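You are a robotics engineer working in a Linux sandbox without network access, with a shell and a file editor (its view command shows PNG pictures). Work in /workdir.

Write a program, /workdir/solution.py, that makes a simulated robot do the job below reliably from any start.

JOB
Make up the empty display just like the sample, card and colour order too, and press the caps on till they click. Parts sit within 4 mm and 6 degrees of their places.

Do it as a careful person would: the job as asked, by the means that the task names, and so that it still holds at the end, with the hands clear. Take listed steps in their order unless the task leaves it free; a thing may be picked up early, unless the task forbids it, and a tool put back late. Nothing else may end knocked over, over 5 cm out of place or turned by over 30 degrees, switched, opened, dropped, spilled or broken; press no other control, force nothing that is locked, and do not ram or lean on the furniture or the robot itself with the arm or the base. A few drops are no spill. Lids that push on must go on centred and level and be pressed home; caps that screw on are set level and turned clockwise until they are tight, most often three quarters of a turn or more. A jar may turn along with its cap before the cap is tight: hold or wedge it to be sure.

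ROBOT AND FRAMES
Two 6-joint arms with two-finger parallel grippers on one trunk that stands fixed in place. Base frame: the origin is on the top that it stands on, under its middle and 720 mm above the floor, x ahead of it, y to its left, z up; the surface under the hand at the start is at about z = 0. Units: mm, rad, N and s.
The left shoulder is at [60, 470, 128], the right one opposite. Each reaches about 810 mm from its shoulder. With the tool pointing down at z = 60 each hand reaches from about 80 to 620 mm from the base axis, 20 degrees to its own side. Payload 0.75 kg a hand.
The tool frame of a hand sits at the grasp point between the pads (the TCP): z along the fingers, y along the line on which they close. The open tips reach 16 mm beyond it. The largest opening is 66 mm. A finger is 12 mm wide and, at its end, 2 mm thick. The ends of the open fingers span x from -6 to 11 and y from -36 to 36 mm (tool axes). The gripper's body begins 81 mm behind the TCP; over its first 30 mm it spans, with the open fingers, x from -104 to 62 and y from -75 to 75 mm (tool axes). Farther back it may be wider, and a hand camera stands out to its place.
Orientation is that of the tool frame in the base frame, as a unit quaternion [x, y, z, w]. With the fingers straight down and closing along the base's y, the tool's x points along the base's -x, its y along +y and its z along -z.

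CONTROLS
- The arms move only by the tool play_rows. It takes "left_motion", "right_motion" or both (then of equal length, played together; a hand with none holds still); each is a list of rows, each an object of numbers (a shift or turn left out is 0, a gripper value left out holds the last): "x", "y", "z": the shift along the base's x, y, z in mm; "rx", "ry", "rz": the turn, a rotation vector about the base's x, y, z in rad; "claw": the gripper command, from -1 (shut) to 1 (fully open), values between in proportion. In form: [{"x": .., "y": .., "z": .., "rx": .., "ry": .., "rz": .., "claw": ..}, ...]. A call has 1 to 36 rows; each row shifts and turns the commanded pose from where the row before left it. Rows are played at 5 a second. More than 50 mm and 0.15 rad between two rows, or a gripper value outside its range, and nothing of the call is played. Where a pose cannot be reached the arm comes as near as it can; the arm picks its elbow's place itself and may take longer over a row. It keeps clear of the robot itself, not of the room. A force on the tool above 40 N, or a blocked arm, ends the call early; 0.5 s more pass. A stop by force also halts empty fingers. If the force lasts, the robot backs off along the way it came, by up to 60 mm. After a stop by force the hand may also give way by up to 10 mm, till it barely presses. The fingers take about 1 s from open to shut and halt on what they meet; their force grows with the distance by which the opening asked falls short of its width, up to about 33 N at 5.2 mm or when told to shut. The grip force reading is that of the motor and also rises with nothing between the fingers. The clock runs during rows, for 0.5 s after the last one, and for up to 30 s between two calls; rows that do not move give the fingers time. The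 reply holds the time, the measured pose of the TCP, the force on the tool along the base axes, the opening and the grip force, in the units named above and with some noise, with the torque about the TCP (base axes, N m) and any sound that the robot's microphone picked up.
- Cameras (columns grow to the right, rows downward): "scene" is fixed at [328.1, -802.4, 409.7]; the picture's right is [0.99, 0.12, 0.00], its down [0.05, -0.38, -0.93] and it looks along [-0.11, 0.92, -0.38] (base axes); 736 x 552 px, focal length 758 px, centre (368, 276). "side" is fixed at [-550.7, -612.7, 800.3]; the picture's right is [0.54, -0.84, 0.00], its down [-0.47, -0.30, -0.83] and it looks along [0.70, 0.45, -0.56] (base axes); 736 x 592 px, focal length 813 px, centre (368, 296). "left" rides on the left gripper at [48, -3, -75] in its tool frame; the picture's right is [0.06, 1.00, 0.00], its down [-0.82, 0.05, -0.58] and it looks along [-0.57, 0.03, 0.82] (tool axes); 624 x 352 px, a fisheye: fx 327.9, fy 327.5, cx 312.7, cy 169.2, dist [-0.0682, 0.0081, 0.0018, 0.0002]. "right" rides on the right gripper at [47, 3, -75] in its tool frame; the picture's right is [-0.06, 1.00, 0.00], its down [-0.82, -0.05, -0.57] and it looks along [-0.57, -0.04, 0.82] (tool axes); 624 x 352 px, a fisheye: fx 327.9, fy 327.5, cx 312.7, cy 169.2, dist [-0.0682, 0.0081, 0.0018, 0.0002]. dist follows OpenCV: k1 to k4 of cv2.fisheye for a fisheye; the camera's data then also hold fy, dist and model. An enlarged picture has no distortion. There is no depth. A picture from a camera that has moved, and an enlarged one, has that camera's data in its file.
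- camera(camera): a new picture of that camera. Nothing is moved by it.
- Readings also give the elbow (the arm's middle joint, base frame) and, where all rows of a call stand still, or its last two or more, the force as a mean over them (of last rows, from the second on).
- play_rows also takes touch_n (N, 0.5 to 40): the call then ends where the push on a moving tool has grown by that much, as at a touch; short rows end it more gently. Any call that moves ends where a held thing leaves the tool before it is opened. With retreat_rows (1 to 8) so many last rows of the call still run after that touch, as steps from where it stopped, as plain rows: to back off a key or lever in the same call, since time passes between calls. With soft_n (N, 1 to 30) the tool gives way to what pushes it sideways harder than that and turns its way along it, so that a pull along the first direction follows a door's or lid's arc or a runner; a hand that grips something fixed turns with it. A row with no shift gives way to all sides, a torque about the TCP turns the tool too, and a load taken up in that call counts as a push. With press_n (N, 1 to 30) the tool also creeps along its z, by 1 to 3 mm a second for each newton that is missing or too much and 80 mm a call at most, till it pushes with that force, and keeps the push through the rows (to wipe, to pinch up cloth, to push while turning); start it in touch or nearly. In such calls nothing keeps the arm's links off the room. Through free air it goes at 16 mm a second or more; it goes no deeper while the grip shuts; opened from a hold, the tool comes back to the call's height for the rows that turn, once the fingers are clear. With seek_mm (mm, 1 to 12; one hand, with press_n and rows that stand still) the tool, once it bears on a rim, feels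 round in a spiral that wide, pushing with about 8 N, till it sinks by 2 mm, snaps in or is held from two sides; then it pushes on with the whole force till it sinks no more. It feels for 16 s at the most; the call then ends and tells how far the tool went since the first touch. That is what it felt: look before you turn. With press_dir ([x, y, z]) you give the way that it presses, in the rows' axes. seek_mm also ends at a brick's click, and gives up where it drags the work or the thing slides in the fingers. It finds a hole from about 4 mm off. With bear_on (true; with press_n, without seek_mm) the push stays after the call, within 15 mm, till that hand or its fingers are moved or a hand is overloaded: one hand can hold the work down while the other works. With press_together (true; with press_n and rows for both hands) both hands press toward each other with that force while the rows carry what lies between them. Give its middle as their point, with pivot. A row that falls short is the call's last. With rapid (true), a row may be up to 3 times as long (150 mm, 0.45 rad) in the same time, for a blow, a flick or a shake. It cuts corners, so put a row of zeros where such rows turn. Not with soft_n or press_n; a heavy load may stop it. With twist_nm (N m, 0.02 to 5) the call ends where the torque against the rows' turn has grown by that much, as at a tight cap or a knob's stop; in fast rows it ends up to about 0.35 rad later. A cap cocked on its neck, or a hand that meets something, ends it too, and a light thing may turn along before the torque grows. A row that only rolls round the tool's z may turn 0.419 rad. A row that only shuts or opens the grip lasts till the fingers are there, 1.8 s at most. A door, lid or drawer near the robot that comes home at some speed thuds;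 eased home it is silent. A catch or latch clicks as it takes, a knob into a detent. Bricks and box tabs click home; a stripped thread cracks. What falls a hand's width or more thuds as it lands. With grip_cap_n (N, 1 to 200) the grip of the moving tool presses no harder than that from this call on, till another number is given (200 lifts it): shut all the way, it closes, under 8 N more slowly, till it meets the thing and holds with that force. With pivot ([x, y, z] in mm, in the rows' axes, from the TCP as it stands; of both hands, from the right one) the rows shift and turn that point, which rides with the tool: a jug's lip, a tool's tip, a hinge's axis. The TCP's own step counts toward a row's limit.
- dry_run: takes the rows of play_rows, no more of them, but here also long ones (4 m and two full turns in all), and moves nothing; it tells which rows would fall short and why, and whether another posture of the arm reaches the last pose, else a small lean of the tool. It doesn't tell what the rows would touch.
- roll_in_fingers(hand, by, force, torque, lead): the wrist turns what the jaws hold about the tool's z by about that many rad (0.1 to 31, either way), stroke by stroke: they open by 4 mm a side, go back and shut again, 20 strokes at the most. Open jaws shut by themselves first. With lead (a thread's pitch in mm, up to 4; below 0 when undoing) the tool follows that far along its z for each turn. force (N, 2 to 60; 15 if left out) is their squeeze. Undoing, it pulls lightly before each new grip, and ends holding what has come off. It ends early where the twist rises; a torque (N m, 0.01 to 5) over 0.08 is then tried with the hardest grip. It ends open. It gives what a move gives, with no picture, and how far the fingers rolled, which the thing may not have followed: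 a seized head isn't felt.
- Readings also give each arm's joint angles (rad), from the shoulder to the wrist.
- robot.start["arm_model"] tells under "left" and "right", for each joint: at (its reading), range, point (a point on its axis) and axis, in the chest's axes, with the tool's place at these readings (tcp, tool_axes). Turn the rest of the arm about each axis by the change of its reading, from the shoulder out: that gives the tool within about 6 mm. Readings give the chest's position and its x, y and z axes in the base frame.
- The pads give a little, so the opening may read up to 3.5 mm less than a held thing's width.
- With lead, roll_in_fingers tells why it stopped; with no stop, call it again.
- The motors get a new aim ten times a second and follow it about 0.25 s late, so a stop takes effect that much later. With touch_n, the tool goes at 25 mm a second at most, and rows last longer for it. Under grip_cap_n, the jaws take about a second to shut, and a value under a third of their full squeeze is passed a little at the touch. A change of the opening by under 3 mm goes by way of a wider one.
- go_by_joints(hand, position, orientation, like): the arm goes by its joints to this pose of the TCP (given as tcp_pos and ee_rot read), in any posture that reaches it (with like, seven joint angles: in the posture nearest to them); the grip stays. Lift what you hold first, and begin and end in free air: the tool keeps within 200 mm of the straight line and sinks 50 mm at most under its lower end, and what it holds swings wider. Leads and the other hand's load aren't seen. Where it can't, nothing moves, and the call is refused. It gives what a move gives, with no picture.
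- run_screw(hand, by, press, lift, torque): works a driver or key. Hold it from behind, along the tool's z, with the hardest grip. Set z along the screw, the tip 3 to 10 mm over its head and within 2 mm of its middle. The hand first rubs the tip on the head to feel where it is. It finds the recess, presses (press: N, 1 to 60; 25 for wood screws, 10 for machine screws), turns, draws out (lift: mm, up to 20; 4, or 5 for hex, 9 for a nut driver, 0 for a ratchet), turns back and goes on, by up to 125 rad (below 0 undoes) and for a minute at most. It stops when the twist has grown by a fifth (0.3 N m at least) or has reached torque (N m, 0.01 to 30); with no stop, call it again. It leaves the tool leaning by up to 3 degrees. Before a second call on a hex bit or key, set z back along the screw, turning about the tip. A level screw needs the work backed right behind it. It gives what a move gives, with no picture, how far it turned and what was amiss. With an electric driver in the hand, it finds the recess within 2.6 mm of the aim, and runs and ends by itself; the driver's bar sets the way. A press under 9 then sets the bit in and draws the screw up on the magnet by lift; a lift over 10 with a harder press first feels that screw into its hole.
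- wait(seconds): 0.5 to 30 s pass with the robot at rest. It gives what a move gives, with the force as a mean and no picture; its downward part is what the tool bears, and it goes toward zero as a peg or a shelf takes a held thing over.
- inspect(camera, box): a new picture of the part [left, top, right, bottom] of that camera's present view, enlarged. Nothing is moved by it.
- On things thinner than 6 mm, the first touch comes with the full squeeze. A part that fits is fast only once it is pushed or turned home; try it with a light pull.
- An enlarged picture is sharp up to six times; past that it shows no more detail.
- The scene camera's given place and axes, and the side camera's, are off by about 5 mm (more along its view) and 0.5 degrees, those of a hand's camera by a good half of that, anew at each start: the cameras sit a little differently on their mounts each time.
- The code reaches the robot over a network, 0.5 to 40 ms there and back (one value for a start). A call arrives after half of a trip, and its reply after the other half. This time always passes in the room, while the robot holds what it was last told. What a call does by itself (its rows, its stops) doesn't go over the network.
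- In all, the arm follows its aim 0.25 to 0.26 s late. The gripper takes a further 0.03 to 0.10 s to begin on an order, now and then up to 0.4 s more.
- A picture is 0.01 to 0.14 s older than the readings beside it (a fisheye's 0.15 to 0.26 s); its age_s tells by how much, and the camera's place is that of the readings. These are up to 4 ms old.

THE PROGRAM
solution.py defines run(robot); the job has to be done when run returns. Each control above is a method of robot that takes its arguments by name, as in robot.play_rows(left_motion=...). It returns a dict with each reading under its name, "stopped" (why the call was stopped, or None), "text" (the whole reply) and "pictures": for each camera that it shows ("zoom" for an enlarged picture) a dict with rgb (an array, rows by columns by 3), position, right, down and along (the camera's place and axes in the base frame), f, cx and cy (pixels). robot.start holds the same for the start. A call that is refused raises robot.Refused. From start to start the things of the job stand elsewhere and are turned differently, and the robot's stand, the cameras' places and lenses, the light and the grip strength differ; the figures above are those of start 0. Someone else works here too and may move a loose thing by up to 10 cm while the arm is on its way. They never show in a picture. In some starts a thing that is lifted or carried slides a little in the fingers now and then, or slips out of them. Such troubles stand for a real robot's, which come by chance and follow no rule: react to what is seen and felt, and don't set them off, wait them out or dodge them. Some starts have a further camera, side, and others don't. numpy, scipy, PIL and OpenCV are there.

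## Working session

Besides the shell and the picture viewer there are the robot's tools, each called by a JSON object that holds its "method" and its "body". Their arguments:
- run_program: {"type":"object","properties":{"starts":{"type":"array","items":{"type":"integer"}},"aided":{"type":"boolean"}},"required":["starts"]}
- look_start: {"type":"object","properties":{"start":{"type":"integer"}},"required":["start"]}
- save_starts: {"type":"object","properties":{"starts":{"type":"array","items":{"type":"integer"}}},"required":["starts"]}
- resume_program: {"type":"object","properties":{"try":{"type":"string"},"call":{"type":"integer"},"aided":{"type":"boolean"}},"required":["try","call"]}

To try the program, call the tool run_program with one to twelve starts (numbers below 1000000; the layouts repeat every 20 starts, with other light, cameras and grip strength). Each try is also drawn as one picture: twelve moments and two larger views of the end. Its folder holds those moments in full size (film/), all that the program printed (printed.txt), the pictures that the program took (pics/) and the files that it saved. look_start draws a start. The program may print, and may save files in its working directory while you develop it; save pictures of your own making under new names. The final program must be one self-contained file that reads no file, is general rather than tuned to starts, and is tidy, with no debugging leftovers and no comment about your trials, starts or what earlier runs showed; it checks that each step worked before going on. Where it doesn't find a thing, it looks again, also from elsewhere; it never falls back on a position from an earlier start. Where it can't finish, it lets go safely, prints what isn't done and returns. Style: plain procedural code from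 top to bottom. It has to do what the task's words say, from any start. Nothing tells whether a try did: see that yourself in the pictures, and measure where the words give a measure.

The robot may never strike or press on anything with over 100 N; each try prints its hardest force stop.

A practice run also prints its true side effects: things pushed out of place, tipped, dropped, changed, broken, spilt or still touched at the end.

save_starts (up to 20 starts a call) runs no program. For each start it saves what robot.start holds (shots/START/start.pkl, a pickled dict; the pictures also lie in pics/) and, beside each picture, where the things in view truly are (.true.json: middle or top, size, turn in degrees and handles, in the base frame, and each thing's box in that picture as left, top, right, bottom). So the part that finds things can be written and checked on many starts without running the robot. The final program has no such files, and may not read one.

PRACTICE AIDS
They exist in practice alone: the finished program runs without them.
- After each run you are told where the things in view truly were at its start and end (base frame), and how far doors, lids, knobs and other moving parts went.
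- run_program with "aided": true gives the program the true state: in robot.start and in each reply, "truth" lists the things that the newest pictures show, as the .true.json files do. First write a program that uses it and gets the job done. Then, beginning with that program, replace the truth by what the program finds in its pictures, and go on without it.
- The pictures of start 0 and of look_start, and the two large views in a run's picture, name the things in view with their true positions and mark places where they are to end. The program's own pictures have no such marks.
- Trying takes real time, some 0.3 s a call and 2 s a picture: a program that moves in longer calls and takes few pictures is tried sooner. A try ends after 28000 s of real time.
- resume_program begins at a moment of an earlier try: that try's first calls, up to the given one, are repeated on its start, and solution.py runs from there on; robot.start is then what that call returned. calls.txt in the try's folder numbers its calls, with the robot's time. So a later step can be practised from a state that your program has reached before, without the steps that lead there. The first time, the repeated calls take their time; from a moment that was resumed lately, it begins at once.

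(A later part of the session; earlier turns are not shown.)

```bash
cd /workdir && cat src/e_room.py src/f_move.py src/g_survey.py
```

```text
# ---------------------------------------------------------------- keeping clear

GRIP_POINT = np.array([2.5, 0, 8])
LEAST_GAP = 1.5
# Balls (x, y, z, radius) that cover a finger, from its inner face outwards, and the gripper's body.
FINGER_BALLS = np.array([(2.5 + side * width, r, z, r) for z, width, r in
                         ((15, 3.5, 1.8), (9, 5, 2.5), (2, 7, 4), (-7, 9, 6), (-19, 12, 8.5), (-34, 17, 11), (-52, 16, 13))
                         for side in (-1, 0, 1)])
BODY_BALLS = np.array([(0, y, -86, 22) for y in (-56, -28, 0, 28, 56)] + [(48, 0, -88, 22), (28, 0, -105, 25), (-45, 0, -112, 27)]
                      + [(-88, y, -111, 30) for y in (-22, 22)] + [(0, 0, z, 42) for z in (-125, -165, -205)], float)
FIXTURES = [rod((0, 110), 62, None)] + [rod((0, 150), 105, None, shoulder(h)[:2]) for h in HANDS]
TRUNK_BALLS = np.array([(0, 0, 25, 55), (0, 0, 80, 42)] + [(-.33 * z, 0, 100 + z, 28) for z in range(0, 650, 25)])


def distance(shape, X):
    """Signed distance of points from a solid."""
    if shape['form'] == 'box':
        d = abs(X - shape['mid']) - shape['half']
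    else:
        (z0, z1), off = shape['z'][[0, -1]], X[..., :2] - shape['at']
        d = np.stack([np.hypot(off[..., 0], off[..., 1]) - max(shape['r']), abs(X[..., 2] - (z0 + z1) / 2) - (z1 - z0) / 2], -1)
    return np.linalg.norm(d.clip(min=0), axis=-1) + d.max(-1).clip(max=0)


def thing_balls(thing):
    """Balls that cover a part, in its own frame."""
    if thing['kind'] == 'card':
        return np.array([(x, 0, z, 3) for x in np.linspace(-58, 58, 7) for z in np.linspace(2, 143, 7)])
    (z0, z1), r = thing['shapes'][0]['z'][[0, -1]], max(thing['shapes'][0]['r'])
    return np.array([(0, 0, z, r) for z in np.linspace(z0 + r * .6, z1 - r * .6, 6)])


def tool_balls(tool, opening, load=None):
    """Centres and radii of the balls that cover a gripper and its load, a (thing, pose in the tool) pair."""
    finger = FINGER_BALLS + [0, opening / 2, 0, 0]
    balls = [finger, finger * [1, -1, 1, 1], BODY_BALLS + [0, 0, 0, 5]]
    if load:
        cover = thing_balls(load[0])
        balls.append(np.c_[apply(load[1], cover[:, :3]), cover[:, 3]])
    balls = np.vstack(balls)
    return apply(tool, balls[:, :3]), balls[:, 3]


def arm_balls(hand, q, opening, load=None):
    """The same for an arm from its elbow on."""
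    elbow, wrist, tool = links(hand, q + arms[hand]['errors'][:6])
    centres, radii = tool_balls(tool, opening, load)
    along = np.linspace(0, 1, 7)[:, None]
    forearm = elbow[..., None, :3, 3] * (1 - along) + wrist[..., None, :3, 3] * along
    return np.concatenate([centres, forearm], -2) + arms[hand]['errors'][6:9], np.r_[radii, np.full(len(along), 50.)]


def present_balls(hand):
    return arm_balls(hand, arms[hand]['q'], arms[hand]['opening'])


def rest_of_robot(hand):
    """The balls that cover the trunk and the other arm."""
    centres, radii = present_balls(other(hand))
    return np.r_[centres, TRUNK_BALLS[:, :3]], np.r_[radii, TRUNK_BALLS[:, 3]]


def load_of(hand):
    name = arms[hand]['load']
    return (things[name], arms[hand]['hold']) if name else None


def balls_apart(these, those):
    """The least gap between two sets of balls; the first may come in many postures."""
    (X, radii), (Y, others) = these, those
    squares = np.sum(X ** 2, -1)[..., None] - 2 * X @ Y.T + np.sum(Y ** 2, -1)
    return np.min(np.sqrt(abs(squares)) - radii[:, None] - others, (-1, -2))


def clearance(hand, q, opening, load=None, skip=(), other_arm=True, table_weight=1):
    """For each posture the least distance to the table, the wall behind the sample, the robot and the things."""
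    X, radii = arm_balls(hand, q, opening, load)
    gap = (X[..., 2] - radii - LEAST_GAP) * table_weight + radii + LEAST_GAP
    for shape in FIXTURES:
        gap = np.minimum(gap, distance(shape, X))
    if 'sample' in things:
        behind = apply(inv(things['sample']['T']), X)[..., 1]
        gap = np.minimum(gap, 80 - behind)
    for name, thing in things.items():
        if name not in skip and name != arms[hand]['load'] and (other_arm or thing['on'] != other(hand)):
            near = np.sum((X - thing['T'][:3, 3]) ** 2, -1) < (SIZES[thing['kind']] + 90) ** 2
            for shape in solids(thing) if near.any() else ():
                gap[near] = np.minimum(gap[near], distance(shape, apply(inv(thing['T']), X[near])))
    robot = rest_of_robot(hand) if other_arm else (TRUNK_BALLS[:, :3], TRUNK_BALLS[:, 3])
    return np.minimum(np.min(gap - radii, -1), balls_apart((X, radii), robot))


def strain(q):
    """A cost that grows as a posture nears a joint's end, full stretch or a straight wrist."""
    room = np.minimum(np.minimum(q - JOINT_LOW, JOINT_HIGH - q).min(-1), np.minimum(q[..., 2] - .37, q[..., 4] - .25))
    return np.where(room < .05, np.inf, (.45 - room).clip(min=0) ** 2 * 12)


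def between(a, b, count):
    return a + np.linspace(0, 1, count)[:, None] * (b - a)


def route(hand, goal):
    """Postures through which the arm gets to the goal in free air, raised and folded no more than needed; or None."""
    opening, load = arms[hand]['opening'], load_of(hand)
    ends = np.array([arms[hand]['q'], goal])
    end_gaps, end_places = clearance(hand, ends, opening, load), links(hand, ends)[2][:, :3, 3]

    def shortfall(a, b):
        q = between(a, b, int(abs(b - a) @ [25, 25, 20, 8, 10, 5]) + 3)
        away = np.linalg.norm(links(hand, q)[2][:, None, :3, 3] - end_places, axis=2)
        wanted = np.min(end_gaps - 2 + .25 * away, 1).clip(max=30)
        return max(0, np.max((wanted - clearance(hand, q, opening, load)) / wanted.clip(min=4)))

    def ways_out(end):
        raised = joints_for(hand, shift(z=np.arange(60., 0, -10)) @ true_tool(hand, end))
        found = []
        for detour, first in enumerate([end] + [q for q in raised if q[2] > .35 and abs(q - end).max() < .7][:1]):
            so_far = shortfall(end, first)
            for lift, fold in [(0, 0)] + [(lift, fold) for lift in (.08, .17, .3, .45, .6) for fold in (0, .25, .6)]:
                q = np.clip(first + [0, -lift - fold * .7, fold, 0, lift - fold * .3, 0], JOINT_LOW + .04, JOINT_HIGH - .04)
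                found.append((max(so_far, shortfall(first, q)), lift + fold * .6 + detour * .15, first, q))
        return found

    best, firsts, lasts = (.5, None), ways_out(ends[0]), ways_out(goal)
    for a, b in sorted(((a, b) for a in firsts for b in lasts), key=lambda pair: 30 * max(pair[0][0], pair[1][0]) + pair[0][1] + pair[1][1]):
        if max(a[0], b[0]) < best[0]:
            best = min(best, (max(a[0], b[0], shortfall(a[3], b[3])), [a[2], a[3], b[3], b[2], goal]), key=lambda option: option[0])
    return best[1]
# ---------------------------------------------------------------- moving

# A joint comes to rest short of its aim: by its sag, and by its friction band against the way it moved.
FRICTION_BAND = np.array([.0025, .019, .003, .0015, .002, .0015])
LEAST_MOVE = np.array([.0005, .002, .002, .002, .002, .002])
SHOULDER = np.array([0, 1., 0, 0, 0, 0])
# Postures of the right arm; those of the left are their mirror images.
PARK = (-.15, -.5, 1.7, 0, 1.85, -.15)
WALL_VIEW = (.45, -.6, 1.95, 0, .95, 0)
SURVEY = ((1.34, -.07, 1.45, -.72, 1.59, -1.83), (1.36, .42, .72, -.84, 1.82, -1.93), (1.04, .03, 1.13, -.32, 1.57, -2.51),
          (1.16, .25, .93, .22, 1.53, 2.69), (.16, -.07, 1.36, .8, 1.98, 1.54), (.04, -.44, 1.84, .79, 1.33, 2.02),
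          (.06, -.81, 1.93, .71, 1.53, 2.24))
SURVEY_OFFSETS = ((0, 0, 0, 0, 0, 0), (-.12, -.1, 0, 0, .15, 0), (0, -.18, .1, .15, .1, -.15))


def read_tool(reply, hand):
    return pose(Rotation.from_quat(reply[hand + '_ee_rot']).as_matrix(), reply[hand + '_tcp_pos'])


def note(reply):
    """Take in the readings and the sounds of a reply."""
    heard = ' '.join(line for line in reply['text'].splitlines() if line.startswith('heard'))
    for hand, arm in arms.items():
        read = mirrored(hand, np.delete(reply[hand + '_joint angles'], 2))
        arm.update(q=fused(hand, read, read_tool(reply, hand)), opening=reply[hand + '_opening'])
        if arm['load']:
            part = things[arm['load']]
            part['T'] = true_tool(hand) @ arm['hold']
            part['clicked'] |= part['kind'] == 'cap' and ('snap' in heard or 'click' in heard)
    return reply


def play(hand, aims, opening=None, **options):
    """Play rows that lead the commanded posture through these aims."""
    arm = arms[hand]
    for first in range(0, len(aims), 36):
        T = links(hand, np.array([arm['aim'], *aims[first:first + 36]]))[2]
        steps = np.c_[np.diff(T[:, :3, 3], axis=0), untwist(T[1:] @ inv(T[:-1]))[:, 3:]]
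        rows = [dict(zip(('x', 'y', 'z', 'rx', 'ry', 'rz'), step.tolist())) for step in steps]
        if opening is not None:
            rows[0]['claw'] = float(np.clip(opening / 33 - 1, -1, 1))
        reply = note(job['robot'].play_rows(**{hand + '_motion': rows}, **options))
        arm['aim'] = np.array(aims[first:first + 36][-1])
        if reply['stopped'] or 'out of reach' in reply['text']:
            arm['aim known'] = False
        if reply['stopped']:
            arm['aim'] = arm['q'] + arm['sag']
            raise Trouble(f"the {hand} arm was stopped: {reply['stopped']}")


def in_rows(hand, postures, step):
    """Aims along straight joint moves through the postures, at most step mm apart and eased at both ends."""
    q = np.vstack([between(a, b, 60) for a, b in zip([arms[hand]['aim'], *postures], postures)])
    T = links(hand, q)[2]
    change = untwist(inv(T[:-1]) @ T[1:])
    way = np.r_[0, np.cumsum(np.maximum(np.linalg.norm(change[:, :3], axis=1), np.linalg.norm(change[:, 3:], axis=1) * 300) + 1e-9)]
    pace = np.ones(int(way[-1] / step) + 2)
    pace[[0, -1]] = .5
    return np.array([np.interp(np.cumsum(pace) / pace.sum() * way[-1], way, joint) for joint in q.T]).T


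def learn_friction(hand, before, gain):
    """Correct sag and band by how far the joints came to rest from where they were expected."""
    arm = arms[hand]
    middle = arm['aim'] - arm['sag']
    expected = np.clip(before, middle - arm['band'], middle + arm['band'])
    surprise, way = gain * (expected - arm['q']), np.sign(expected[1] - before[1])
    arm['sag'] = arm['sag'] + surprise
    if way == -arm['way'] and gain < 1:
        wider = np.clip(arm['band'][1] + way * surprise[1] / 2, .01, .03) - arm['band'][1]
        arm['band'][1] += wider
        arm['sag'][1] -= way * wider
    arm['way'] = way or arm['way']


def travel(hand, goal, opening=None, first=False):
    """Take the arm to a posture through free air; if it comes first, the other arm makes way."""
    arm = arms[hand]
    straight = arm_balls(hand, between(arm['q'], goal, 15), 66, load_of(hand))
    if first and not arms[other(hand)]['load'] and balls_apart(straight, present_balls(other(hand))).min() < 60:
        park(other(hand))
    postures = route(hand, goal)
    if postures is None:
        raise Trouble(f'there is no free way for the {hand} arm')
    aims = in_rows(hand, [q + arm['sag'] for q in postures], 28 if arm['load'] else 42)
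    play(hand, [*aims, aims[-1]], opening)
    if not arm['aim known']:
        T = links(hand, arm['aim'])[2]
        with suppress(job['robot'].Refused):
            note(job['robot'].go_by_joints(hand=hand, position=T[:3, 3].tolist(), orientation=Rotation.from_matrix(T[:3, :3]).as_quat().tolist(),
                                           like=np.insert(mirrored(hand, arm['aim']), 2, 0).tolist()))
            arm['aim known'] = True
        return learn_friction(hand, arm['q'], 1)
    last = aims[-1] - aims[max(0, len(aims) - 4)]
    learn_friction(hand, arm['q'] - np.sign(last) * (abs(last) > 2.5 * FRICTION_BAND), 1)


def nudge(hand, T, learn=True):
    """One short, straight move of the tool to T, with each joint aimed past its friction."""
    arm = arms[hand]
    before, goal = arm['q'], joints_for(hand, T)
    if abs(goal - before).max() > .6:
        raise Trouble(f'the {hand} wrist cannot follow this move')
    lead = arm['sag'] + np.sign(goal - before) * (abs(goal - before) > LEAST_MOVE) * arm['band']
    count = int(max(np.linalg.norm(T[:3, 3] - true_tool(hand)[:3, 3]) / 7, abs(goal - before).sum() / .12)) + 1
    aims = between(before, goal, count + 1)[1:] + lead
    lead_in = in_rows(hand, aims[:1], 30)
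    play(hand, [*lead_in, *aims[1:], aims[-1]])
    if learn:
        learn_friction(hand, before, .55)


def glide(hand, T, step=22., learn=True):
    """Move the tool to T along a straight line, correcting after each step."""
    start = true_tool(hand)
    whole = untwist(inv(start) @ T)
    count = int(max(np.linalg.norm(whole[:3]), np.linalg.norm(whole[3:]) * 150) / step) + 1
    for k in range(1, count + 1):
        nudge(hand, start @ twist(whole * k / count), learn)


def settle(hand, T, point=GRIP_POINT, sideways=1., upright=1.5, tries=5):
    """Move to T and correct until this point of the tool is that near to its place."""
    for _ in range(tries):
        miss = apply(true_tool(hand), point) - apply(T, point)
        if np.hypot(*miss[:2]) < sideways and abs(miss[2]) < upright and np.linalg.norm(untwist(inv(T) @ true_tool(hand))[3:]) < .012:
            break
        glide(hand, T)
    log('settle', hand, _, apply(true_tool(hand), point) - apply(T, point), untwist(true_tool(hand) @ inv(T))[3:] * 57.3) #DEV


def rise(hand, height, step=22., learn=True):
    """Go straight up, as far as the arm reaches."""
    tools = shift(z=np.linspace(height, 0, 10)) @ true_tool(hand)
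    able = np.flatnonzero(joints_for(hand, tools)[:, 2] > .33)
    if len(able):
        glide(hand, tools[able[0]], step, learn)


def set_opening(hand, opening, rows=3, **options):
    play(hand, [arms[hand]['aim']] * rows, opening, **options)


def parked(hand):
    return abs(arms[hand]['q'] - mirrored(hand, PARK)).max() < .1


def park(hand):
    if not parked(hand):
        travel(hand, mirrored(hand, PARK))


# ---------------------------------------------------------------- looking

# The line of sight that passes between the fingertips, as a frame in the tool.
SIGHT = shift(47.6, 0, -75.2) @ turn('y', -.52)


def look(hand, box=WIDE):
    return make_view(hand, job['robot'].inspect(camera=hand, box=[int(v) for v in box])['pictures']['zoom'])


def look_at(hand, point, width):
    """An enlarged picture that shows so much of the surroundings of a point."""
    Y, size = apply(inv(true_camera(hand)), point), np.array([624, 352])
    half = np.clip(165 * width / np.linalg.norm(Y), 45, 175)
    middle = np.clip(size / 2 + 320 * np.arccos(unit(Y)[2]) * unit(Y[:2]), half, size - half)
    return look(hand, [*middle - half, *middle + half])


def watch(hand, X, skip=None, along=None, elevations=(25, 38, 50)):
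    """Put this hand's camera where it sees the points X well, if it can along a given level direction."""
    arm, point = arms[hand], np.mean(X, 0)
    azimuth, elevation, away, roll = (a.ravel() for a in np.meshgrid(
        np.radians(np.arange(0, 360, 15.)), np.radians(elevations), (300., 380., 470.), np.radians(np.arange(0, 360, 45.))))
    tools = pose(p=point) @ turn('z', azimuth) @ turn('y', 1.5 * np.pi - elevation) @ shift(z=-away) @ turn('z', roll) @ inv(SIGHT)
    q = np.vstack([arm['q'], joints_for(hand, tools)])
    sights = true_tool(hand, q) @ SIGHT
    to_point = point - sights[:, :3, 3]
    cost = strain(q) + np.linalg.norm(to_point, axis=1) / 400 + .1 * abs(q - arm['q']).sum(1) + .25 * np.minimum(np.arange(len(q)), 1)
    cost[np.sum(unit(to_point) * sights[:, :3, 2], 1) < .985] = np.inf
    if along is not None:
        cost += np.cross(unit(to_point * [1, 1, 0]), unit(along * [1, 1, 0]))[:, 2] ** 2
    order = np.argsort(cost)[:min(300, np.isfinite(cost).sum())]
    if len(order):
        order = order[(clearance(hand, q[order], 66) > 35)
                      & (balls_apart(arm_balls(hand, q[order], 66), present_balls(other(hand))) > 70)][:60]
    for k in order:
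        view = dict(hand=hand, C=true_camera(hand, q[k]), img=np.empty((352, 624, 0)), f=330., centre=np.array([312., 170.]),
                    opening=66., robot=rest_of_robot(hand))
        cost[k] += 3 * np.mean(~(in_sight(view, X, skip, 3, through_tubes=False) & past_robot(view, X)))
    for k in order[np.argsort(cost[order])][:5]:
        if k and route(hand, q[k]):
            log('watch', hand, cost[k], np.degrees([azimuth[k - 1], elevation[k - 1], roll[k - 1]]), away[k - 1]) #DEV
            return travel(hand, q[k], 66)
        if not k:
            return set_opening(hand, 66) if arm['opening'] < 60 else None


# ---------------------------------------------------------------- the survey

# The hand camera's place and axes in the left tool; the right one is its mirror image.
CAMERA_PLACE = np.array([47.6, -2.8, -75.2])
CAMERA_AXES = np.array([[.0597, .9982, 0], [-.8175, .0489, -.5738], [-.5738, .0345, .8183]])
# Edges of a finger that its camera sees, from the inner face outwards, each with the direction into the finger.
FINGER_EDGES = (((8.75, 3.07, 13.9), (13.96, 13.87, -11.55), (-1, 0, 0)), ((4.96, -.02, 16.76), (0, -.08, 16.68), (0, 1, 0)),
                ((-2.23, .06, 15.05), (-13.12, 3.05, -15.4), (0, 1, 0)))


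def start_arms(start):
    for hand in HANDS:
        T, mirror = read_tool(start, hand), np.array([1, SIDE[hand], 1])
        axes = (CAMERA_AXES * mirror * [[SIDE[hand]], [1], [1]]).T
        arms[hand] = {'stated mount': inv(T) @ camera_pose(start['pictures'][hand]),
                      'mount': pose(Rotation.from_matrix(axes).as_matrix(), CAMERA_PLACE * mirror),
                      'errors': np.zeros(15), 'aim': joints(hand, T), 'aim known': False, 'sag': np.zeros(6),
                      'band': FRICTION_BAND.copy(), 'way': 1, 'load': None, 'hold': None}
    note(start)


def measure_mount(hand, view):
    """Find where the camera sits against the fingers, which the view shows against the wall."""
    shapes = []
    for side in (-1, 1):
        mirror, gap = np.array([1, side, 1]), np.array([0, view['opening'] / 2, 0])
        shapes += [dict(form='line', ends=(np.array(edge[:2]) + gap) * mirror, inward=edge[2] * mirror, tint=DARK) for edge in FINGER_EDGES]
    mount = arms[hand]['mount']
    found = max((fit(dict(name='fingers', shapes=shapes), [dict(view, opening=200.)], (2.5, 2.5, 3, .001, .001, .006), view['C'],
                     view['C'] @ shift(z=z) @ inv(mount)) for z in (0, -4, 4, -8, 8)), key=lambda found: found['share'])
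    log('mount', hand, found['share'], untwist(inv(mount) @ inv(found['T']) @ view['C'])) #DEV
    SHOW(dict(view, opening=200.), dict(name='fingers', shapes=shapes), found['T']) #DEV
    if found['share'] > .6:
        arms[hand]['mount'] = inv(found['T']) @ view['C']


def survey_views():
    """Pictures of the whole table from both hands; each survey takes them from somewhat other places."""
    views, offset = [], SURVEY_OFFSETS[job['surveys'] % len(SURVEY_OFFSETS)]
    for hand in sorted(HANDS, key=lambda h: -SIDE[h] * true_tool(h)[1, 3]):
        park(hand)
    for hand in HANDS:
        if not job['surveys']:
            travel(hand, mirrored(hand, WALL_VIEW), 66)
            measure_mount(hand, look(hand, (140, 60, 484, 290)))
        postures, load = mirrored(hand, np.add(SURVEY, offset)), load_of(hand)
        for posture in postures[clearance(hand, postures, 66, load) > (40 if load else 15)]:
            travel(hand, posture, None if load else 66)
            views.append(look(hand))
        park(hand)
    job['surveys'] += 1
    return views


def colour_order(colours):
    """The colour names, each used once, that suit these four measured colours best."""
    costs = np.linalg.norm((np.nan_to_num(colours)[:, None] - list(COLOURS.values())) * [.4, 1, 1.5], axis=2)
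    return [list(COLOURS)[k] for k in linear_sum_assignment(costs)[1]]


def print_faces_front(views, T, name):
    """Whether the green heading of the card at T is on its -y face."""
    greenness = []
    for side in (-1, 1):
        facing = [view for view in views if side * unit(apply(inv(T), view['C'][:3, 3]) - [0, 0, 125])[1] > .25]
        X = apply(T, [(x, 2 * side, z) for x in np.linspace(-45, 45, 10) for z in (108, 118, 128, 138)])
        green = colours_at(facing, X, name)[:, 2] if facing else np.array([np.nan])
        greenness.append(np.nanmedian(green) if np.isfinite(green).any() else .1)
    log('print', name, greenness) #DEV
    return greenness[0] > greenness[1]


def find_furniture(views):
    """Calibrate the arms and find the block, the sample, the racks and the card's holder; gives the names of those not found."""
    names = ('block', 'sample', 'cone rack', 'holder', 'tube rack')
    if 'block' in things or first_calibration(views):
        for spread in ((12, 12, 8, .03, .03, .04), (4, 4, 3, .012, .012, .015), (2, 2, 2, .008, .008, .01)):
            for name in names:
                found = name not in things and find(name, name, [view for view in views if view.get('trusted')] or views)
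                if found: log('find', name, found['share'], found['count']) #DEV
                if found:
                    add_thing(name, name, found['T'])
            if 'holder' in things and 'card' not in things:
                add_thing('card', 'card', things['holder']['T'] @ shift(z=6), on='holder')
            finer_calibration(views, spread)
    return [name for name in names if name not in things]


def survey():
    """Find everything and read the sample."""
    views = []
    for _ in SURVEY_OFFSETS:
        views += survey_views()
        missing = find_furniture(views)
        if not missing:
            break
    else:
        raise Trouble(f'the {missing[0]} was not found')
    card = things['card']
    card['T'] = fit(card, best_views(views, card['T'], 'card'), (1, 1, .5, .02, .005, .02))['T']
    if not print_faces_front(views, card['T'], 'card'):
        card['T'] = card['T'] @ turn('z', np.pi)
    sample_T = things['sample']['T']
    job['card turn'] = 0 if print_faces_front(views, sample_T @ shift(y=SLOT_Y, z=8), 'sample') else np.pi
    job['order'] = colour_order(colours_at(views, apply(sample_T, [(*at, 103) for at in HOLES]), 'sample'))
    for k, at in enumerate(RACK_PLACES):
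        add_thing(f'tube {k + 1}', 'tube', things['tube rack']['T'] @ shift(*at, 5), on='tube rack')
    X = apply(things['cone rack']['T'], [(*at, z) for at in RACK_PLACES for z in np.linspace(60, 85, 6)])
    cones = np.nanmedian(colours_at(best_views(views, things['cone rack']['T']), X).reshape(4, 6, 3), 1)
    log('cones', cones.tolist(), job['order']) #DEV
    for colour, at in zip(colour_order(cones), RACK_PLACES):
        add_thing(colour + ' cone', 'cone', things['cone rack']['T'] @ shift(*at, 6), 'cone rack', colour)
    for colour in COLOURS:
        found = find(colour + ' cap', 'cap', views, look=colour)
        log('find', colour, found and (found['share'], found['count'])) #DEV
        if found:
            add_thing(colour + ' cap', 'cap', found['T'], colour=colour)
    log('things', {n: t['T'][:3, 3].round(1).tolist() for n, t in things.items()}) #DEV
```

```bash
cd /workdir && cat src/h_plan.py src/i_work.py
```

```text
# ---------------------------------------------------------------- choosing grips

# For each kind of part: the height at which it is gripped, its width there, the squeeze, the leans of the tool in degrees,
# how far it is lifted to come free, and how far above its seat it starts to go in and is let go.
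GRIPS = {'tube': dict(height=81, width=21.6, force=25, leans=range(-20, 61, 10), lift=45, entry=26, release=2),
         'cone': dict(height=79, width=11.6, force=6, leans=range(-20, 61, 10), lift=42, entry=90, release=28),
         'cap': dict(height=12.5, width=26, force=30, leans=range(-50, 41, 10), lift=45, entry=13, release=0),
         'card': dict(height=131, width=2, force=30, leans=range(-70, 71, 10), lift=40, entry=26, release=2)}
HOVER = 45.
SPINS = turn('z', np.radians(np.arange(0, 360, 8.)))


def seat_of(part):
    base, place = part['seat']
    return things[base]['T'] @ place


def spins_of(part):
    return SPINS[:1] if part['kind'] == 'card' else SPINS


def holds_of(part):
    """The ways to hold a part: for each a cost and the part's pose in the tool."""
    grip, card = GRIPS[part['kind']], part['kind'] == 'card'
    lean, x, flip = (a.ravel() for a in np.meshgrid(np.radians(grip['leans']), (-46., -23, 0, 23, 46) if card else 0., (0, np.pi) if card else 0.))
    holds = shift(*GRIP_POINT) @ turn('y', -np.pi - lean) @ shift(-x, 0, -grip['height']) @ turn('z', flip)
    clear_of_palm = apply(holds, thing_balls(part)[:, :3])[..., 2].min(1) > -50
    return ((lean - .1) ** 2 + (x / 60) ** 2)[clear_of_palm], holds[clear_of_palm]


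def pose_costs(hand, tools, rises, opening, skip):
    """How awkward it is to pass straight up or down through these heights over each tool pose."""
    rises = np.array(rises, float)
    q = joints_for(hand, shift(z=rises)[:, None] @ tools.reshape(-1, 4, 4))
    cost = strain(q).max(0) + .25 * np.sin(q[0, :, 3]) ** 2
    cost[abs(q[-1] - q[0]).max(-1) > 1.2] = np.inf
    able = np.isfinite(cost)
    if able.any():
        gap = clearance(hand, q[:, able], opening, skip=skip, other_arm=False, table_weight=4)
        wanted = np.minimum(8 + .3 * (rises - rises[0]), 20)[:, None]
        cost[able] += np.where(gap.min(0) < LEAST_GAP, np.inf, np.max((1 - gap / wanted).clip(min=0) ** 2, 0) * 4)
    return cost.reshape(tools.shape[:-2])


def pick_costs(hand, part, holds, T):
    """For each hold the cost of the best way to pick the part up from T, and the tool's pose against the part then."""
    grasps = spins_of(part)[:, None] @ inv(holds)
    cost = pose_costs(hand, T @ grasps, (0, 22, HOVER), GRIPS[part['kind']]['width'] + 17, (part['name'],))
    return cost.min(0), grasps[cost.argmin(0), np.arange(len(holds))]


def seat_costs(hand, part, holds, spins):
    """For each turn of the part about its axis and each hold, the cost of bringing it to its seat."""
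    grip = GRIPS[part['kind']]
    return pose_costs(hand, seat_of(part) @ spins[:, None] @ inv(holds), (grip['release'], grip['entry'], grip['entry'] + 35),
                      grip['width'] + 10, (part['name'],) + part['seat'][:1] * (part['kind'] != 'tube'))


def put_costs(hand, part, holds):
    """For each hold the cost of the best way to bring the part to its seat, and the part's turn about its axis then."""
    cost = seat_costs(hand, part, holds, spins_of(part))
    return cost.min(0), spins_of(part)[cost.argmin(0)]


def plan_direct(part, T):
    """The cheapest (cost, hand, grasp) with which one hand takes a part from T to its seat."""
    costs, holds = holds_of(part)
    options = []
    for hand in HANDS:
        cost, grasps = pick_costs(hand, part, holds, T)
        able = np.isfinite(cost)
        if able.any():
            cost[able] += costs[able] + put_costs(hand, part, holds[able])[0]
        options.append((cost.min(), hand, grasps[cost.argmin()]))
    return min(options, key=lambda option: option[0])


def plan_hand_over(giver, card, hold):
    """The cheapest (cost, pose of the card, grasp) with which the other hand takes over the card to put it in its slot."""
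    costs, holds = holds_of(card)
    apart = np.min([balls_apart(tool_balls(shift(z=z) @ inv(holds), 19), tool_balls(inv(hold), 12)) for z in (-HOVER, 0, HOVER)], 0)
    costs = costs + put_costs(other(giver), card, holds)[0] + np.where(apart < 12, np.inf, 10 / apart.clip(min=1))
    places = flat(*(a.ravel() for a in np.meshgrid((200., 280, 360), (-100., 0, 100), np.radians(np.arange(0, 360, 30.)))), 135.)
    places = places[apply(inv(things['sample']['T']), places[:, :3, 3])[:, 1] < -130]
    giving, best = pose_costs(giver, places @ inv(hold), (0, HOVER), 12, ('card',)), np.argsort(costs)[:8]
    cost = giving[:, None] + costs[best] + pose_costs(other(giver), places[:, None] @ inv(holds[best]), (0, HOVER), 19, ('card',))
    place, k = np.unravel_index(cost.argmin(), cost.shape)
    return cost[place, k], places[place], inv(holds[best[k]])


def free_spots(part):
    """Places on the table with room round them, those between the arms first."""
    X = np.mgrid[140:480:20, -300:301:20, 15:16].reshape(3, -1).T.astype(float)
    room = np.min([distance(shape, apply(inv(thing['T']), X)) for thing in things.values() if thing is not part
                   for shape in solids(thing)] + [distance(shape, X) for shape in FIXTURES], 0)
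    order = np.argsort(np.hypot(X[:, 0] - 260, 1.5 * X[:, 1]) - 4 * room.clip(max=70))
    return shift(*X[order[room[order] > 30], :2].T)


def plan_set_down(hand, part, hold, anew=True):
    """The cheapest (cost, pose of the part) at which to stand a held part on the table, perhaps to be picked up anew."""
    options = [(np.inf, None)]
    for spot in free_spots(part)[:24:4]:
        cost, grasps = pick_costs(hand, part, hold[None], spot)
        if np.isfinite(cost[0]):
            options.append((cost[0] + (plan_direct(part, spot)[0] if anew else 0), spot @ grasps[0] @ hold))
    return min(options, key=lambda option: option[0])


def plan_pick(part):
    """The hand and the grasp with which to pick a part up; where one hand cannot do it all, it will pass the part on."""
    options = [plan_direct(part, part['T'])]
    if options[0][0] > 4 and part['kind'] != 'cone':
        costs, holds = holds_of(part)
        for hand in HANDS:
            cost, grasps = pick_costs(hand, part, holds, part['T'])
            best = np.argsort(cost + costs)[:40 if part['kind'] == 'card' else 2]
            for k in best[np.isfinite(cost[best])]:
                onward = (plan_hand_over if part['kind'] == 'card' else plan_set_down)(hand, part, holds[k])[0]
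                options.append((cost[k] + costs[k] + onward + 2, hand, grasps[k]))
    cost, hand, grasp = min(options, key=lambda option: option[0])
    log('PLAN', part['name'], options[0][0], cost, hand, np.degrees(np.arcsin(grasp[2, 0])), grasp[:3, 3]) #DEV
    if not np.isfinite(cost):
        raise Trouble(f"no hand can take the {part['name']} to its place")
    return hand, grasp


# ---------------------------------------------------------------- measuring from close by

# How far a thing may be from where it is thought to be: shifts along and turns about x, y and z.
STANDING = (4, 4, 1.5, .004, .004, .02)
BETWEEN_ARMS = (2.5, 2.5, 2, .007, .007, .01)
ON_TABLE = (3, 3, 1, .003, .003, .001)
IN_HOLE = (.4, .4, .6, .02, .02, .001)
IN_SLOT = (.6, .6, .6, .025, .005, .008)
IN_FINGERS = (3, 1, 3, .015, .06, .015)
LET_GO = {'tube': (.4, .4, 3, .02, .02, .001), 'cone': (1.5, 1.5, 3, .03, .03, .001),
          'cap': (1, 1, 2, .02, .02, .001), 'card': (.6, .6, 3, .025, .005, .008)}


def measure(name, views, spread, frame=None, start=None, least=.35):
    """Update a thing's pose from these views; tells whether it was seen about where it should be."""
    thing = things[name]
    found = fit(thing, views, spread, frame, start)
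    log('  fit', name, found['share'], found['count'], untwist(inv(thing['T']) @ found['T']) * np.repeat([1, 57.3], 3)) #DEV
    for view in views: SHOW(view, thing, found['T']) #DEV
    seen = found['share'] > least and found['count'] > 12
    if seen:
        place_thing(name, found['T'])
    return seen


def measure_held(hand, views, spread=IN_FINGERS):
    """Update how the load sits in the fingers; where it is seen poorly, it may have slid farther."""
    arm, part = arms[hand], things[arms[hand]['load']]
    tool = true_tool(hand, views[0]['q'] if views[0]['hand'] == hand else None)
    part['T'] = tool @ arm['hold']
    found = fit(part, views, spread, tool @ shift(*GRIP_POINT))
    if found['share'] < .55:
        slid = fit(part, views, np.array(IN_FINGERS) * [2.5, 1, 2.5, 1, 2.5, 1], tool @ shift(*GRIP_POINT))
        log('  wider', found['share'], slid['share']) #DEV
        found = slid if slid['share'] > found['share'] + .05 else found
    log('  held', part['name'], found['share'], found['count'], untwist(inv(part['T']) @ found['T']) * np.repeat([1, 57.3], 3)) #DEV
    for view in views: SHOW(view, part, found['T']) #DEV
    if found['share'] < .25:
        raise Trouble(f"the {part['name']} is not seen in the fingers")
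    part['T'], arm['hold'] = found['T'], inv(tool) @ found['T']


def display_views(hand, point):
    """Look at a point of the display from this hand and from the other, and bring both views into line by the block."""
    block, views, found_edges, edge_count = things['block'], [], 0, 1
    for view in (look_at(hand, point, 200), look_at(other(hand), (point + 2 * apply(block['T'], [0, 0, 50])) / 3, 270)):
        found = fit(block, [view], BETWEEN_ARMS if views else STANDING, start=levelled(block['T']))
        log('  block', view['hand'], found['share'], found['count'], untwist(inv(block['T']) @ found['T']) * np.repeat([1, 57.3], 3)) #DEV
        SHOW(view, block, found['T']) #DEV
        found_edges, edge_count = found_edges + found['share'] * found['count'], edge_count + found['count']
        if found['count'] > 40 and found['share'] > .6:
            if views:
                view['C'] = block['T'] @ inv(found['T']) @ view['C']
            else:
                place_thing('block', found['T'])
            views.append(view)
    if not views or found_edges < .55 * edge_count:
        raise Trouble('the block is not where it was')
    return views


def measure_at_seat(hand, part, spread=IN_FINGERS):
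    views = display_views(hand, part['T'][:3, 3])
    base = part['seat'][0]
    if base != 'block' and not measure(base, views, IN_HOLE, things[base]['T'] @ shift(z=13)):
        raise Trouble(f'{base} is not seen in the block')
    measure_held(hand, views, spread)


def grip_place(part):
    return apply(part['T'], [0, 0, GRIPS[part['kind']]['height']])


def height_over_seat(part):
    return (inv(seat_of(part)) @ part['T'])[2, 3]


def sits(part):
    """Whether a part's measured pose is that of its seat, and a cap has clicked."""
    off, middle = inv(seat_of(part)) @ part['T'], thing_balls(part)[:, :3].mean(0)
    log('SITS', part['name'], apply(off, middle) - middle, np.degrees(np.arccos(min(1, off[2, 2])))) #DEV
    return np.linalg.norm(apply(off, middle) - middle) < 4 and off[2, 2] > np.cos(.1) and (part['kind'] != 'cap' or part['clicked'])


# ---------------------------------------------------------------- handling the parts

# The torque that each joint gives for a radian between its aim and its place, in N mm.
STIFFNESS = np.array([150, 150, 260, 60, 100, 60]) * 1e3
# For each try at starting a part into its place: how it is shifted, and how a round one is turned.
TRIES = ((0, 0, 0), (0, .5, .2), (0, -.5, -.2), (.8, 0, .1), (-.8, 0, -.1), (0, 1.3, .2), (0, -1.3, -.2), (1.5, 0, 0), (-1.5, 0, 0))


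def grip_holds(hand, part):
    width = GRIPS[part['kind']]['width']
    return max(.4, width - 5) < arms[hand]['opening'] < width + 2


def pick(hand, part, grasp):
    """Take a part from where it stands, or from the other hand, and lift it clear."""
    grip, arm, name, base = GRIPS[part['kind']], arms[hand], part['name'], part['on']
    travel(hand, joints_for(hand, shift(z=HOVER) @ part['T'] @ grasp), grip['width'] + 17, first=True)
    for height in (14, 0):
        if base not in HANDS:
            view = look_at(hand, grip_place(part), 150)
            if base and height and not measure(root_of(base), [view], STANDING, start=levelled(things[root_of(base)]['T']), least=.55):
                raise Trouble(f'the {root_of(base)} is not where it was')
            if not measure(name, [view], ON_TABLE if not base else IN_SLOT if part['kind'] == 'card' else IN_HOLE, part['T'] @ shift(z=10)):
                raise Trouble(f'the {name} is not where it was')
        settle(hand, shift(z=height) @ part['T'] @ grasp, sideways=2.5 if height else 1., upright=4 if height else 1.5)
    set_opening(hand, 0, 6, grip_cap_n=grip['force'])
    if not grip_holds(hand, part):
        set_opening(hand, 0, 6)
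    log('gripped', name, arm['opening']) #DEV
    if not grip_holds(hand, part):
        raise Trouble(f'the fingers missed the {name}')
    if base in HANDS:
        let_go(base, hand)
    hold = inv(true_tool(hand)) @ part['T']
    off_centre = apply(hold @ grasp, GRIP_POINT)[1]
    arm.update(load=name, hold=shift(y=-off_centre) @ hold)
    part['on'] = hand
    if base in HANDS:
        return park(base)
    rise(hand, grip['lift'], 16)
    if not grip_holds(hand, part):
        raise Trouble(f'the {name} slipped out of the fingers')


def let_go(hand, on):
    """Open the fingers a little and lift the hand clear."""
    part = things[arms[hand]['load']]
    arms[hand]['load'], part['on'] = None, on
    opening = GRIPS[part['kind']]['width'] + 10
    set_opening(hand, opening)
    if arms[hand]['opening'] < opening - 3:
        set_opening(hand, opening)
    rise(hand, HOVER)


def dip(hand, depth):
    """Lower the tool by the shoulder alone, so that a part that meets something presses lightly and does not skid."""
    arm = arms[hand]
    start = arm['q'] + arm['sag'] + SHOULDER * arm['band']
    start[1] = max(start[1], arm['aim'][1])
    depth = max(depth, 2)
    aims = between(start, start - SHOULDER * depth / tool_motion(hand, arm['q'])[1, 2], int(depth / 2.5) + 2)
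    play(hand, [*in_rows(hand, aims[:1], 30), *aims[1:], aims[-1]])
    arm['way'] = 1


def tool_at(hand, part, height):
    """The tool's pose with the held part so high over its seat."""
    return seat_of(part) @ shift(z=height) @ part['spin'] @ inv(arms[hand]['hold'])


def enter(hand, part):
    """Start a held part into its hole or slot or over its tube; where it catches, lift it and aim again."""
    entry, arm, spin = GRIPS[part['kind']]['entry'], arms[hand], part['spin']
    for x, y, angle in TRIES:
        turned = spin @ turn('z', angle * (part['kind'] != 'card'))
        part['spin'] = shift(x, y) @ (turned if seat_costs(hand, part, arm['hold'][None], turned[None]) < np.inf else spin)
        for sideways in (1., .5):
            q = joints_for(hand, tool_at(hand, part, entry - 2))
            settle(hand, true_tool(hand, q + SHOULDER * 6 / tool_motion(hand, q)[1, 2]), arm['hold'][:3, 3], sideways)
            if sideways == 1:
                measure_at_seat(hand, part, np.array(IN_FINGERS) / 2)
        log('dip from', untwist(inv(seat_of(part) @ shift(z=entry)) @ part['T'] @ inv(pose(part['spin'][:3, :3]))) * np.repeat([1, 57.3], 3)) #DEV
        for _ in range(2):
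            dip(hand, height_over_seat(part) - entry + 10)
            log('dip to', untwist(inv(seat_of(part) @ shift(z=entry)) @ part['T'] @ inv(pose(part['spin'][:3, :3]))) * np.repeat([1, 57.3], 3)) #DEV
            if height_over_seat(part) < entry - 6.5:
                return
        log('BLOCKED', part['name'], x, y, angle) #DEV
        nudge(hand, shift(z=max(4, entry + 4 - height_over_seat(part))) @ true_tool(hand), learn=False)
    raise Trouble(f"the {part['name']} does not go in")


def lower(hand, part, goal, step):
    """Lower a part that has started into its place, until it is at most the goal over its seat or goes no farther."""
    for _ in range(8):
        height = height_over_seat(part)
        log('going in', untwist(inv(seat_of(part) @ part['spin']) @ part['T']) * np.repeat([1, 57.3], 3)) #DEV
        if height < goal + 2.5 or part['clicked']:
            break
        nudge(hand, tool_at(hand, part, max(height - step, goal + 1)), learn=part['kind'] == 'cone')
        if height_over_seat(part) > height - 1.5:
            dip(hand, 4)


def press_home(hand, cap):
    """Push a held cap down, harder and harder, until it clicks."""
    arm = arms[hand]
    start = arm['q'] + arm['sag'] + SHOULDER * arm['band']
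    for force in (5, 10, 15, 20, 26, 32):
        if cap['clicked']:
            break
        aim = start - force * tool_motion(hand, arm['q'])[:, 2] / STIFFNESS
        play(hand, [*in_rows(hand, [aim], 6), aim])
        log('press', force, height_over_seat(cap)) #DEV
    play(hand, in_rows(hand, [arm['q'] + arm['sag']], 30))
    if not cap['clicked']:
        raise Trouble(f"the {cap['name']} does not click")


def put(hand, part):
    """Take a held part to its seat and put it in; one that has slid far in the fingers is left to be planned anew."""
    grip, arm, name = GRIPS[part['kind']], arms[hand], part['name']
    hovers = [joints_for(hand, tool_at(hand, part, grip['entry'] + z)) for z in ((90, 70, 50, 35) if part['seat'][0] == 'block' else (35,))]
    travel(hand, next((q for q in hovers if strain(q) < .5), hovers[-1]), first=True)
    marks = np.r_[apply(seat_of(part), [(x, 0, grip['entry'] + z) for z in (5, 15, 30, 45) for x in (-grip['width'] / 2, grip['width'] / 2)]),
                  apply(things['block']['T'], [(x, y, BLOCK_TOP + 4) for x in (-95, 95) for y in (-40, 40)])]
    watch(other(hand), marks, name, true_tool(hand)[:3, 1])
    planned = arm['hold']
    measure_at_seat(hand, part)
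    if np.linalg.norm(untwist(inv(planned) @ arm['hold']) / np.repeat([12, .1], 3)) > 1:
        return
    if part['kind'] == 'cone':
        centres, radii = tool_balls(inv(arm['hold']), arm['opening'])
        settle(hand, tool_at(hand, part, grip['entry'] + 6), arm['hold'][:3, 3])
        lower(hand, part, grip['entry'] + 8 - np.min(centres[:, 2] - radii), 20)
    else:
        glide(hand, tool_at(hand, part, grip['entry'] + 12))
        enter(hand, part)
        lower(hand, part, grip['release'], 8)
    if part['kind'] == 'cap':
        press_home(hand, part)
    elif height_over_seat(part) > grip['entry'] - 12:
        raise Trouble(f'the {name} sticks on its way in')
    let_go(hand, part['seat'][0])
    part['T'] = seat_of(part)
    part['done'] = measure(name, display_views(hand, grip_place(part)), LET_GO[part['kind']]) and sits(part)
    if not part['done']:
        raise Trouble(f'the {name} does not sit in its place')


def hand_over(giver, card):
    """Pass the card to the other hand."""
    cost, place, grasp = plan_hand_over(giver, card, arms[giver]['hold'])
    if not np.isfinite(cost):
        raise Trouble('the card cannot be passed to the other hand')
    travel(giver, joints_for(giver, place @ inv(arms[giver]['hold'])), first=True)
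    watch(other(giver), apply(card['T'], thing_balls(card)[::4, :3]), 'card', card['T'][:3, 1])
    measure_held(giver, [look_at(other(giver), apply(card['T'], [0, 0, 75]), 240)], np.array(IN_FINGERS) * [1, 2, 1, 1, 1, 1])
    pick(other(giver), card, grasp)


def set_down(hand, part, anew=True):
    """Stand a held part on the table; anew, where it can be picked up again to go to its seat."""
    cost, T = plan_set_down(hand, part, arms[hand]['hold'], anew)
    if not np.isfinite(cost):
        raise Trouble(f"there is no place to set the {part['name']} down")
    travel(hand, joints_for(hand, shift(z=HOVER) @ T @ inv(arms[hand]['hold'])), first=True)
    settle(hand, shift(z=5) @ T @ inv(arms[hand]['hold']), sideways=3)
    dip(hand, part['T'][2, 3] + 3)
    let_go(hand, None)
    part['T'] = flat(*part['T'][:2, 3], 0.)


def bring(part):
    """One go at taking a part towards its seat."""
    if part['name'] not in things:
        raise Trouble(f"the {part['name']} is not found")
    if part['on'] not in HANDS:
        hand, grasp = plan_pick(part)
        pick(hand, part, grasp)
    hand = part['on']
    cost, spins = put_costs(hand, part, arms[hand]['hold'][None])
    if np.isfinite(cost[0]):
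        part['spin'] = spins[0]
        put(hand, part)
    elif part['kind'] == 'card':
        hand_over(hand, part)
    else:
        set_down(hand, part)
```

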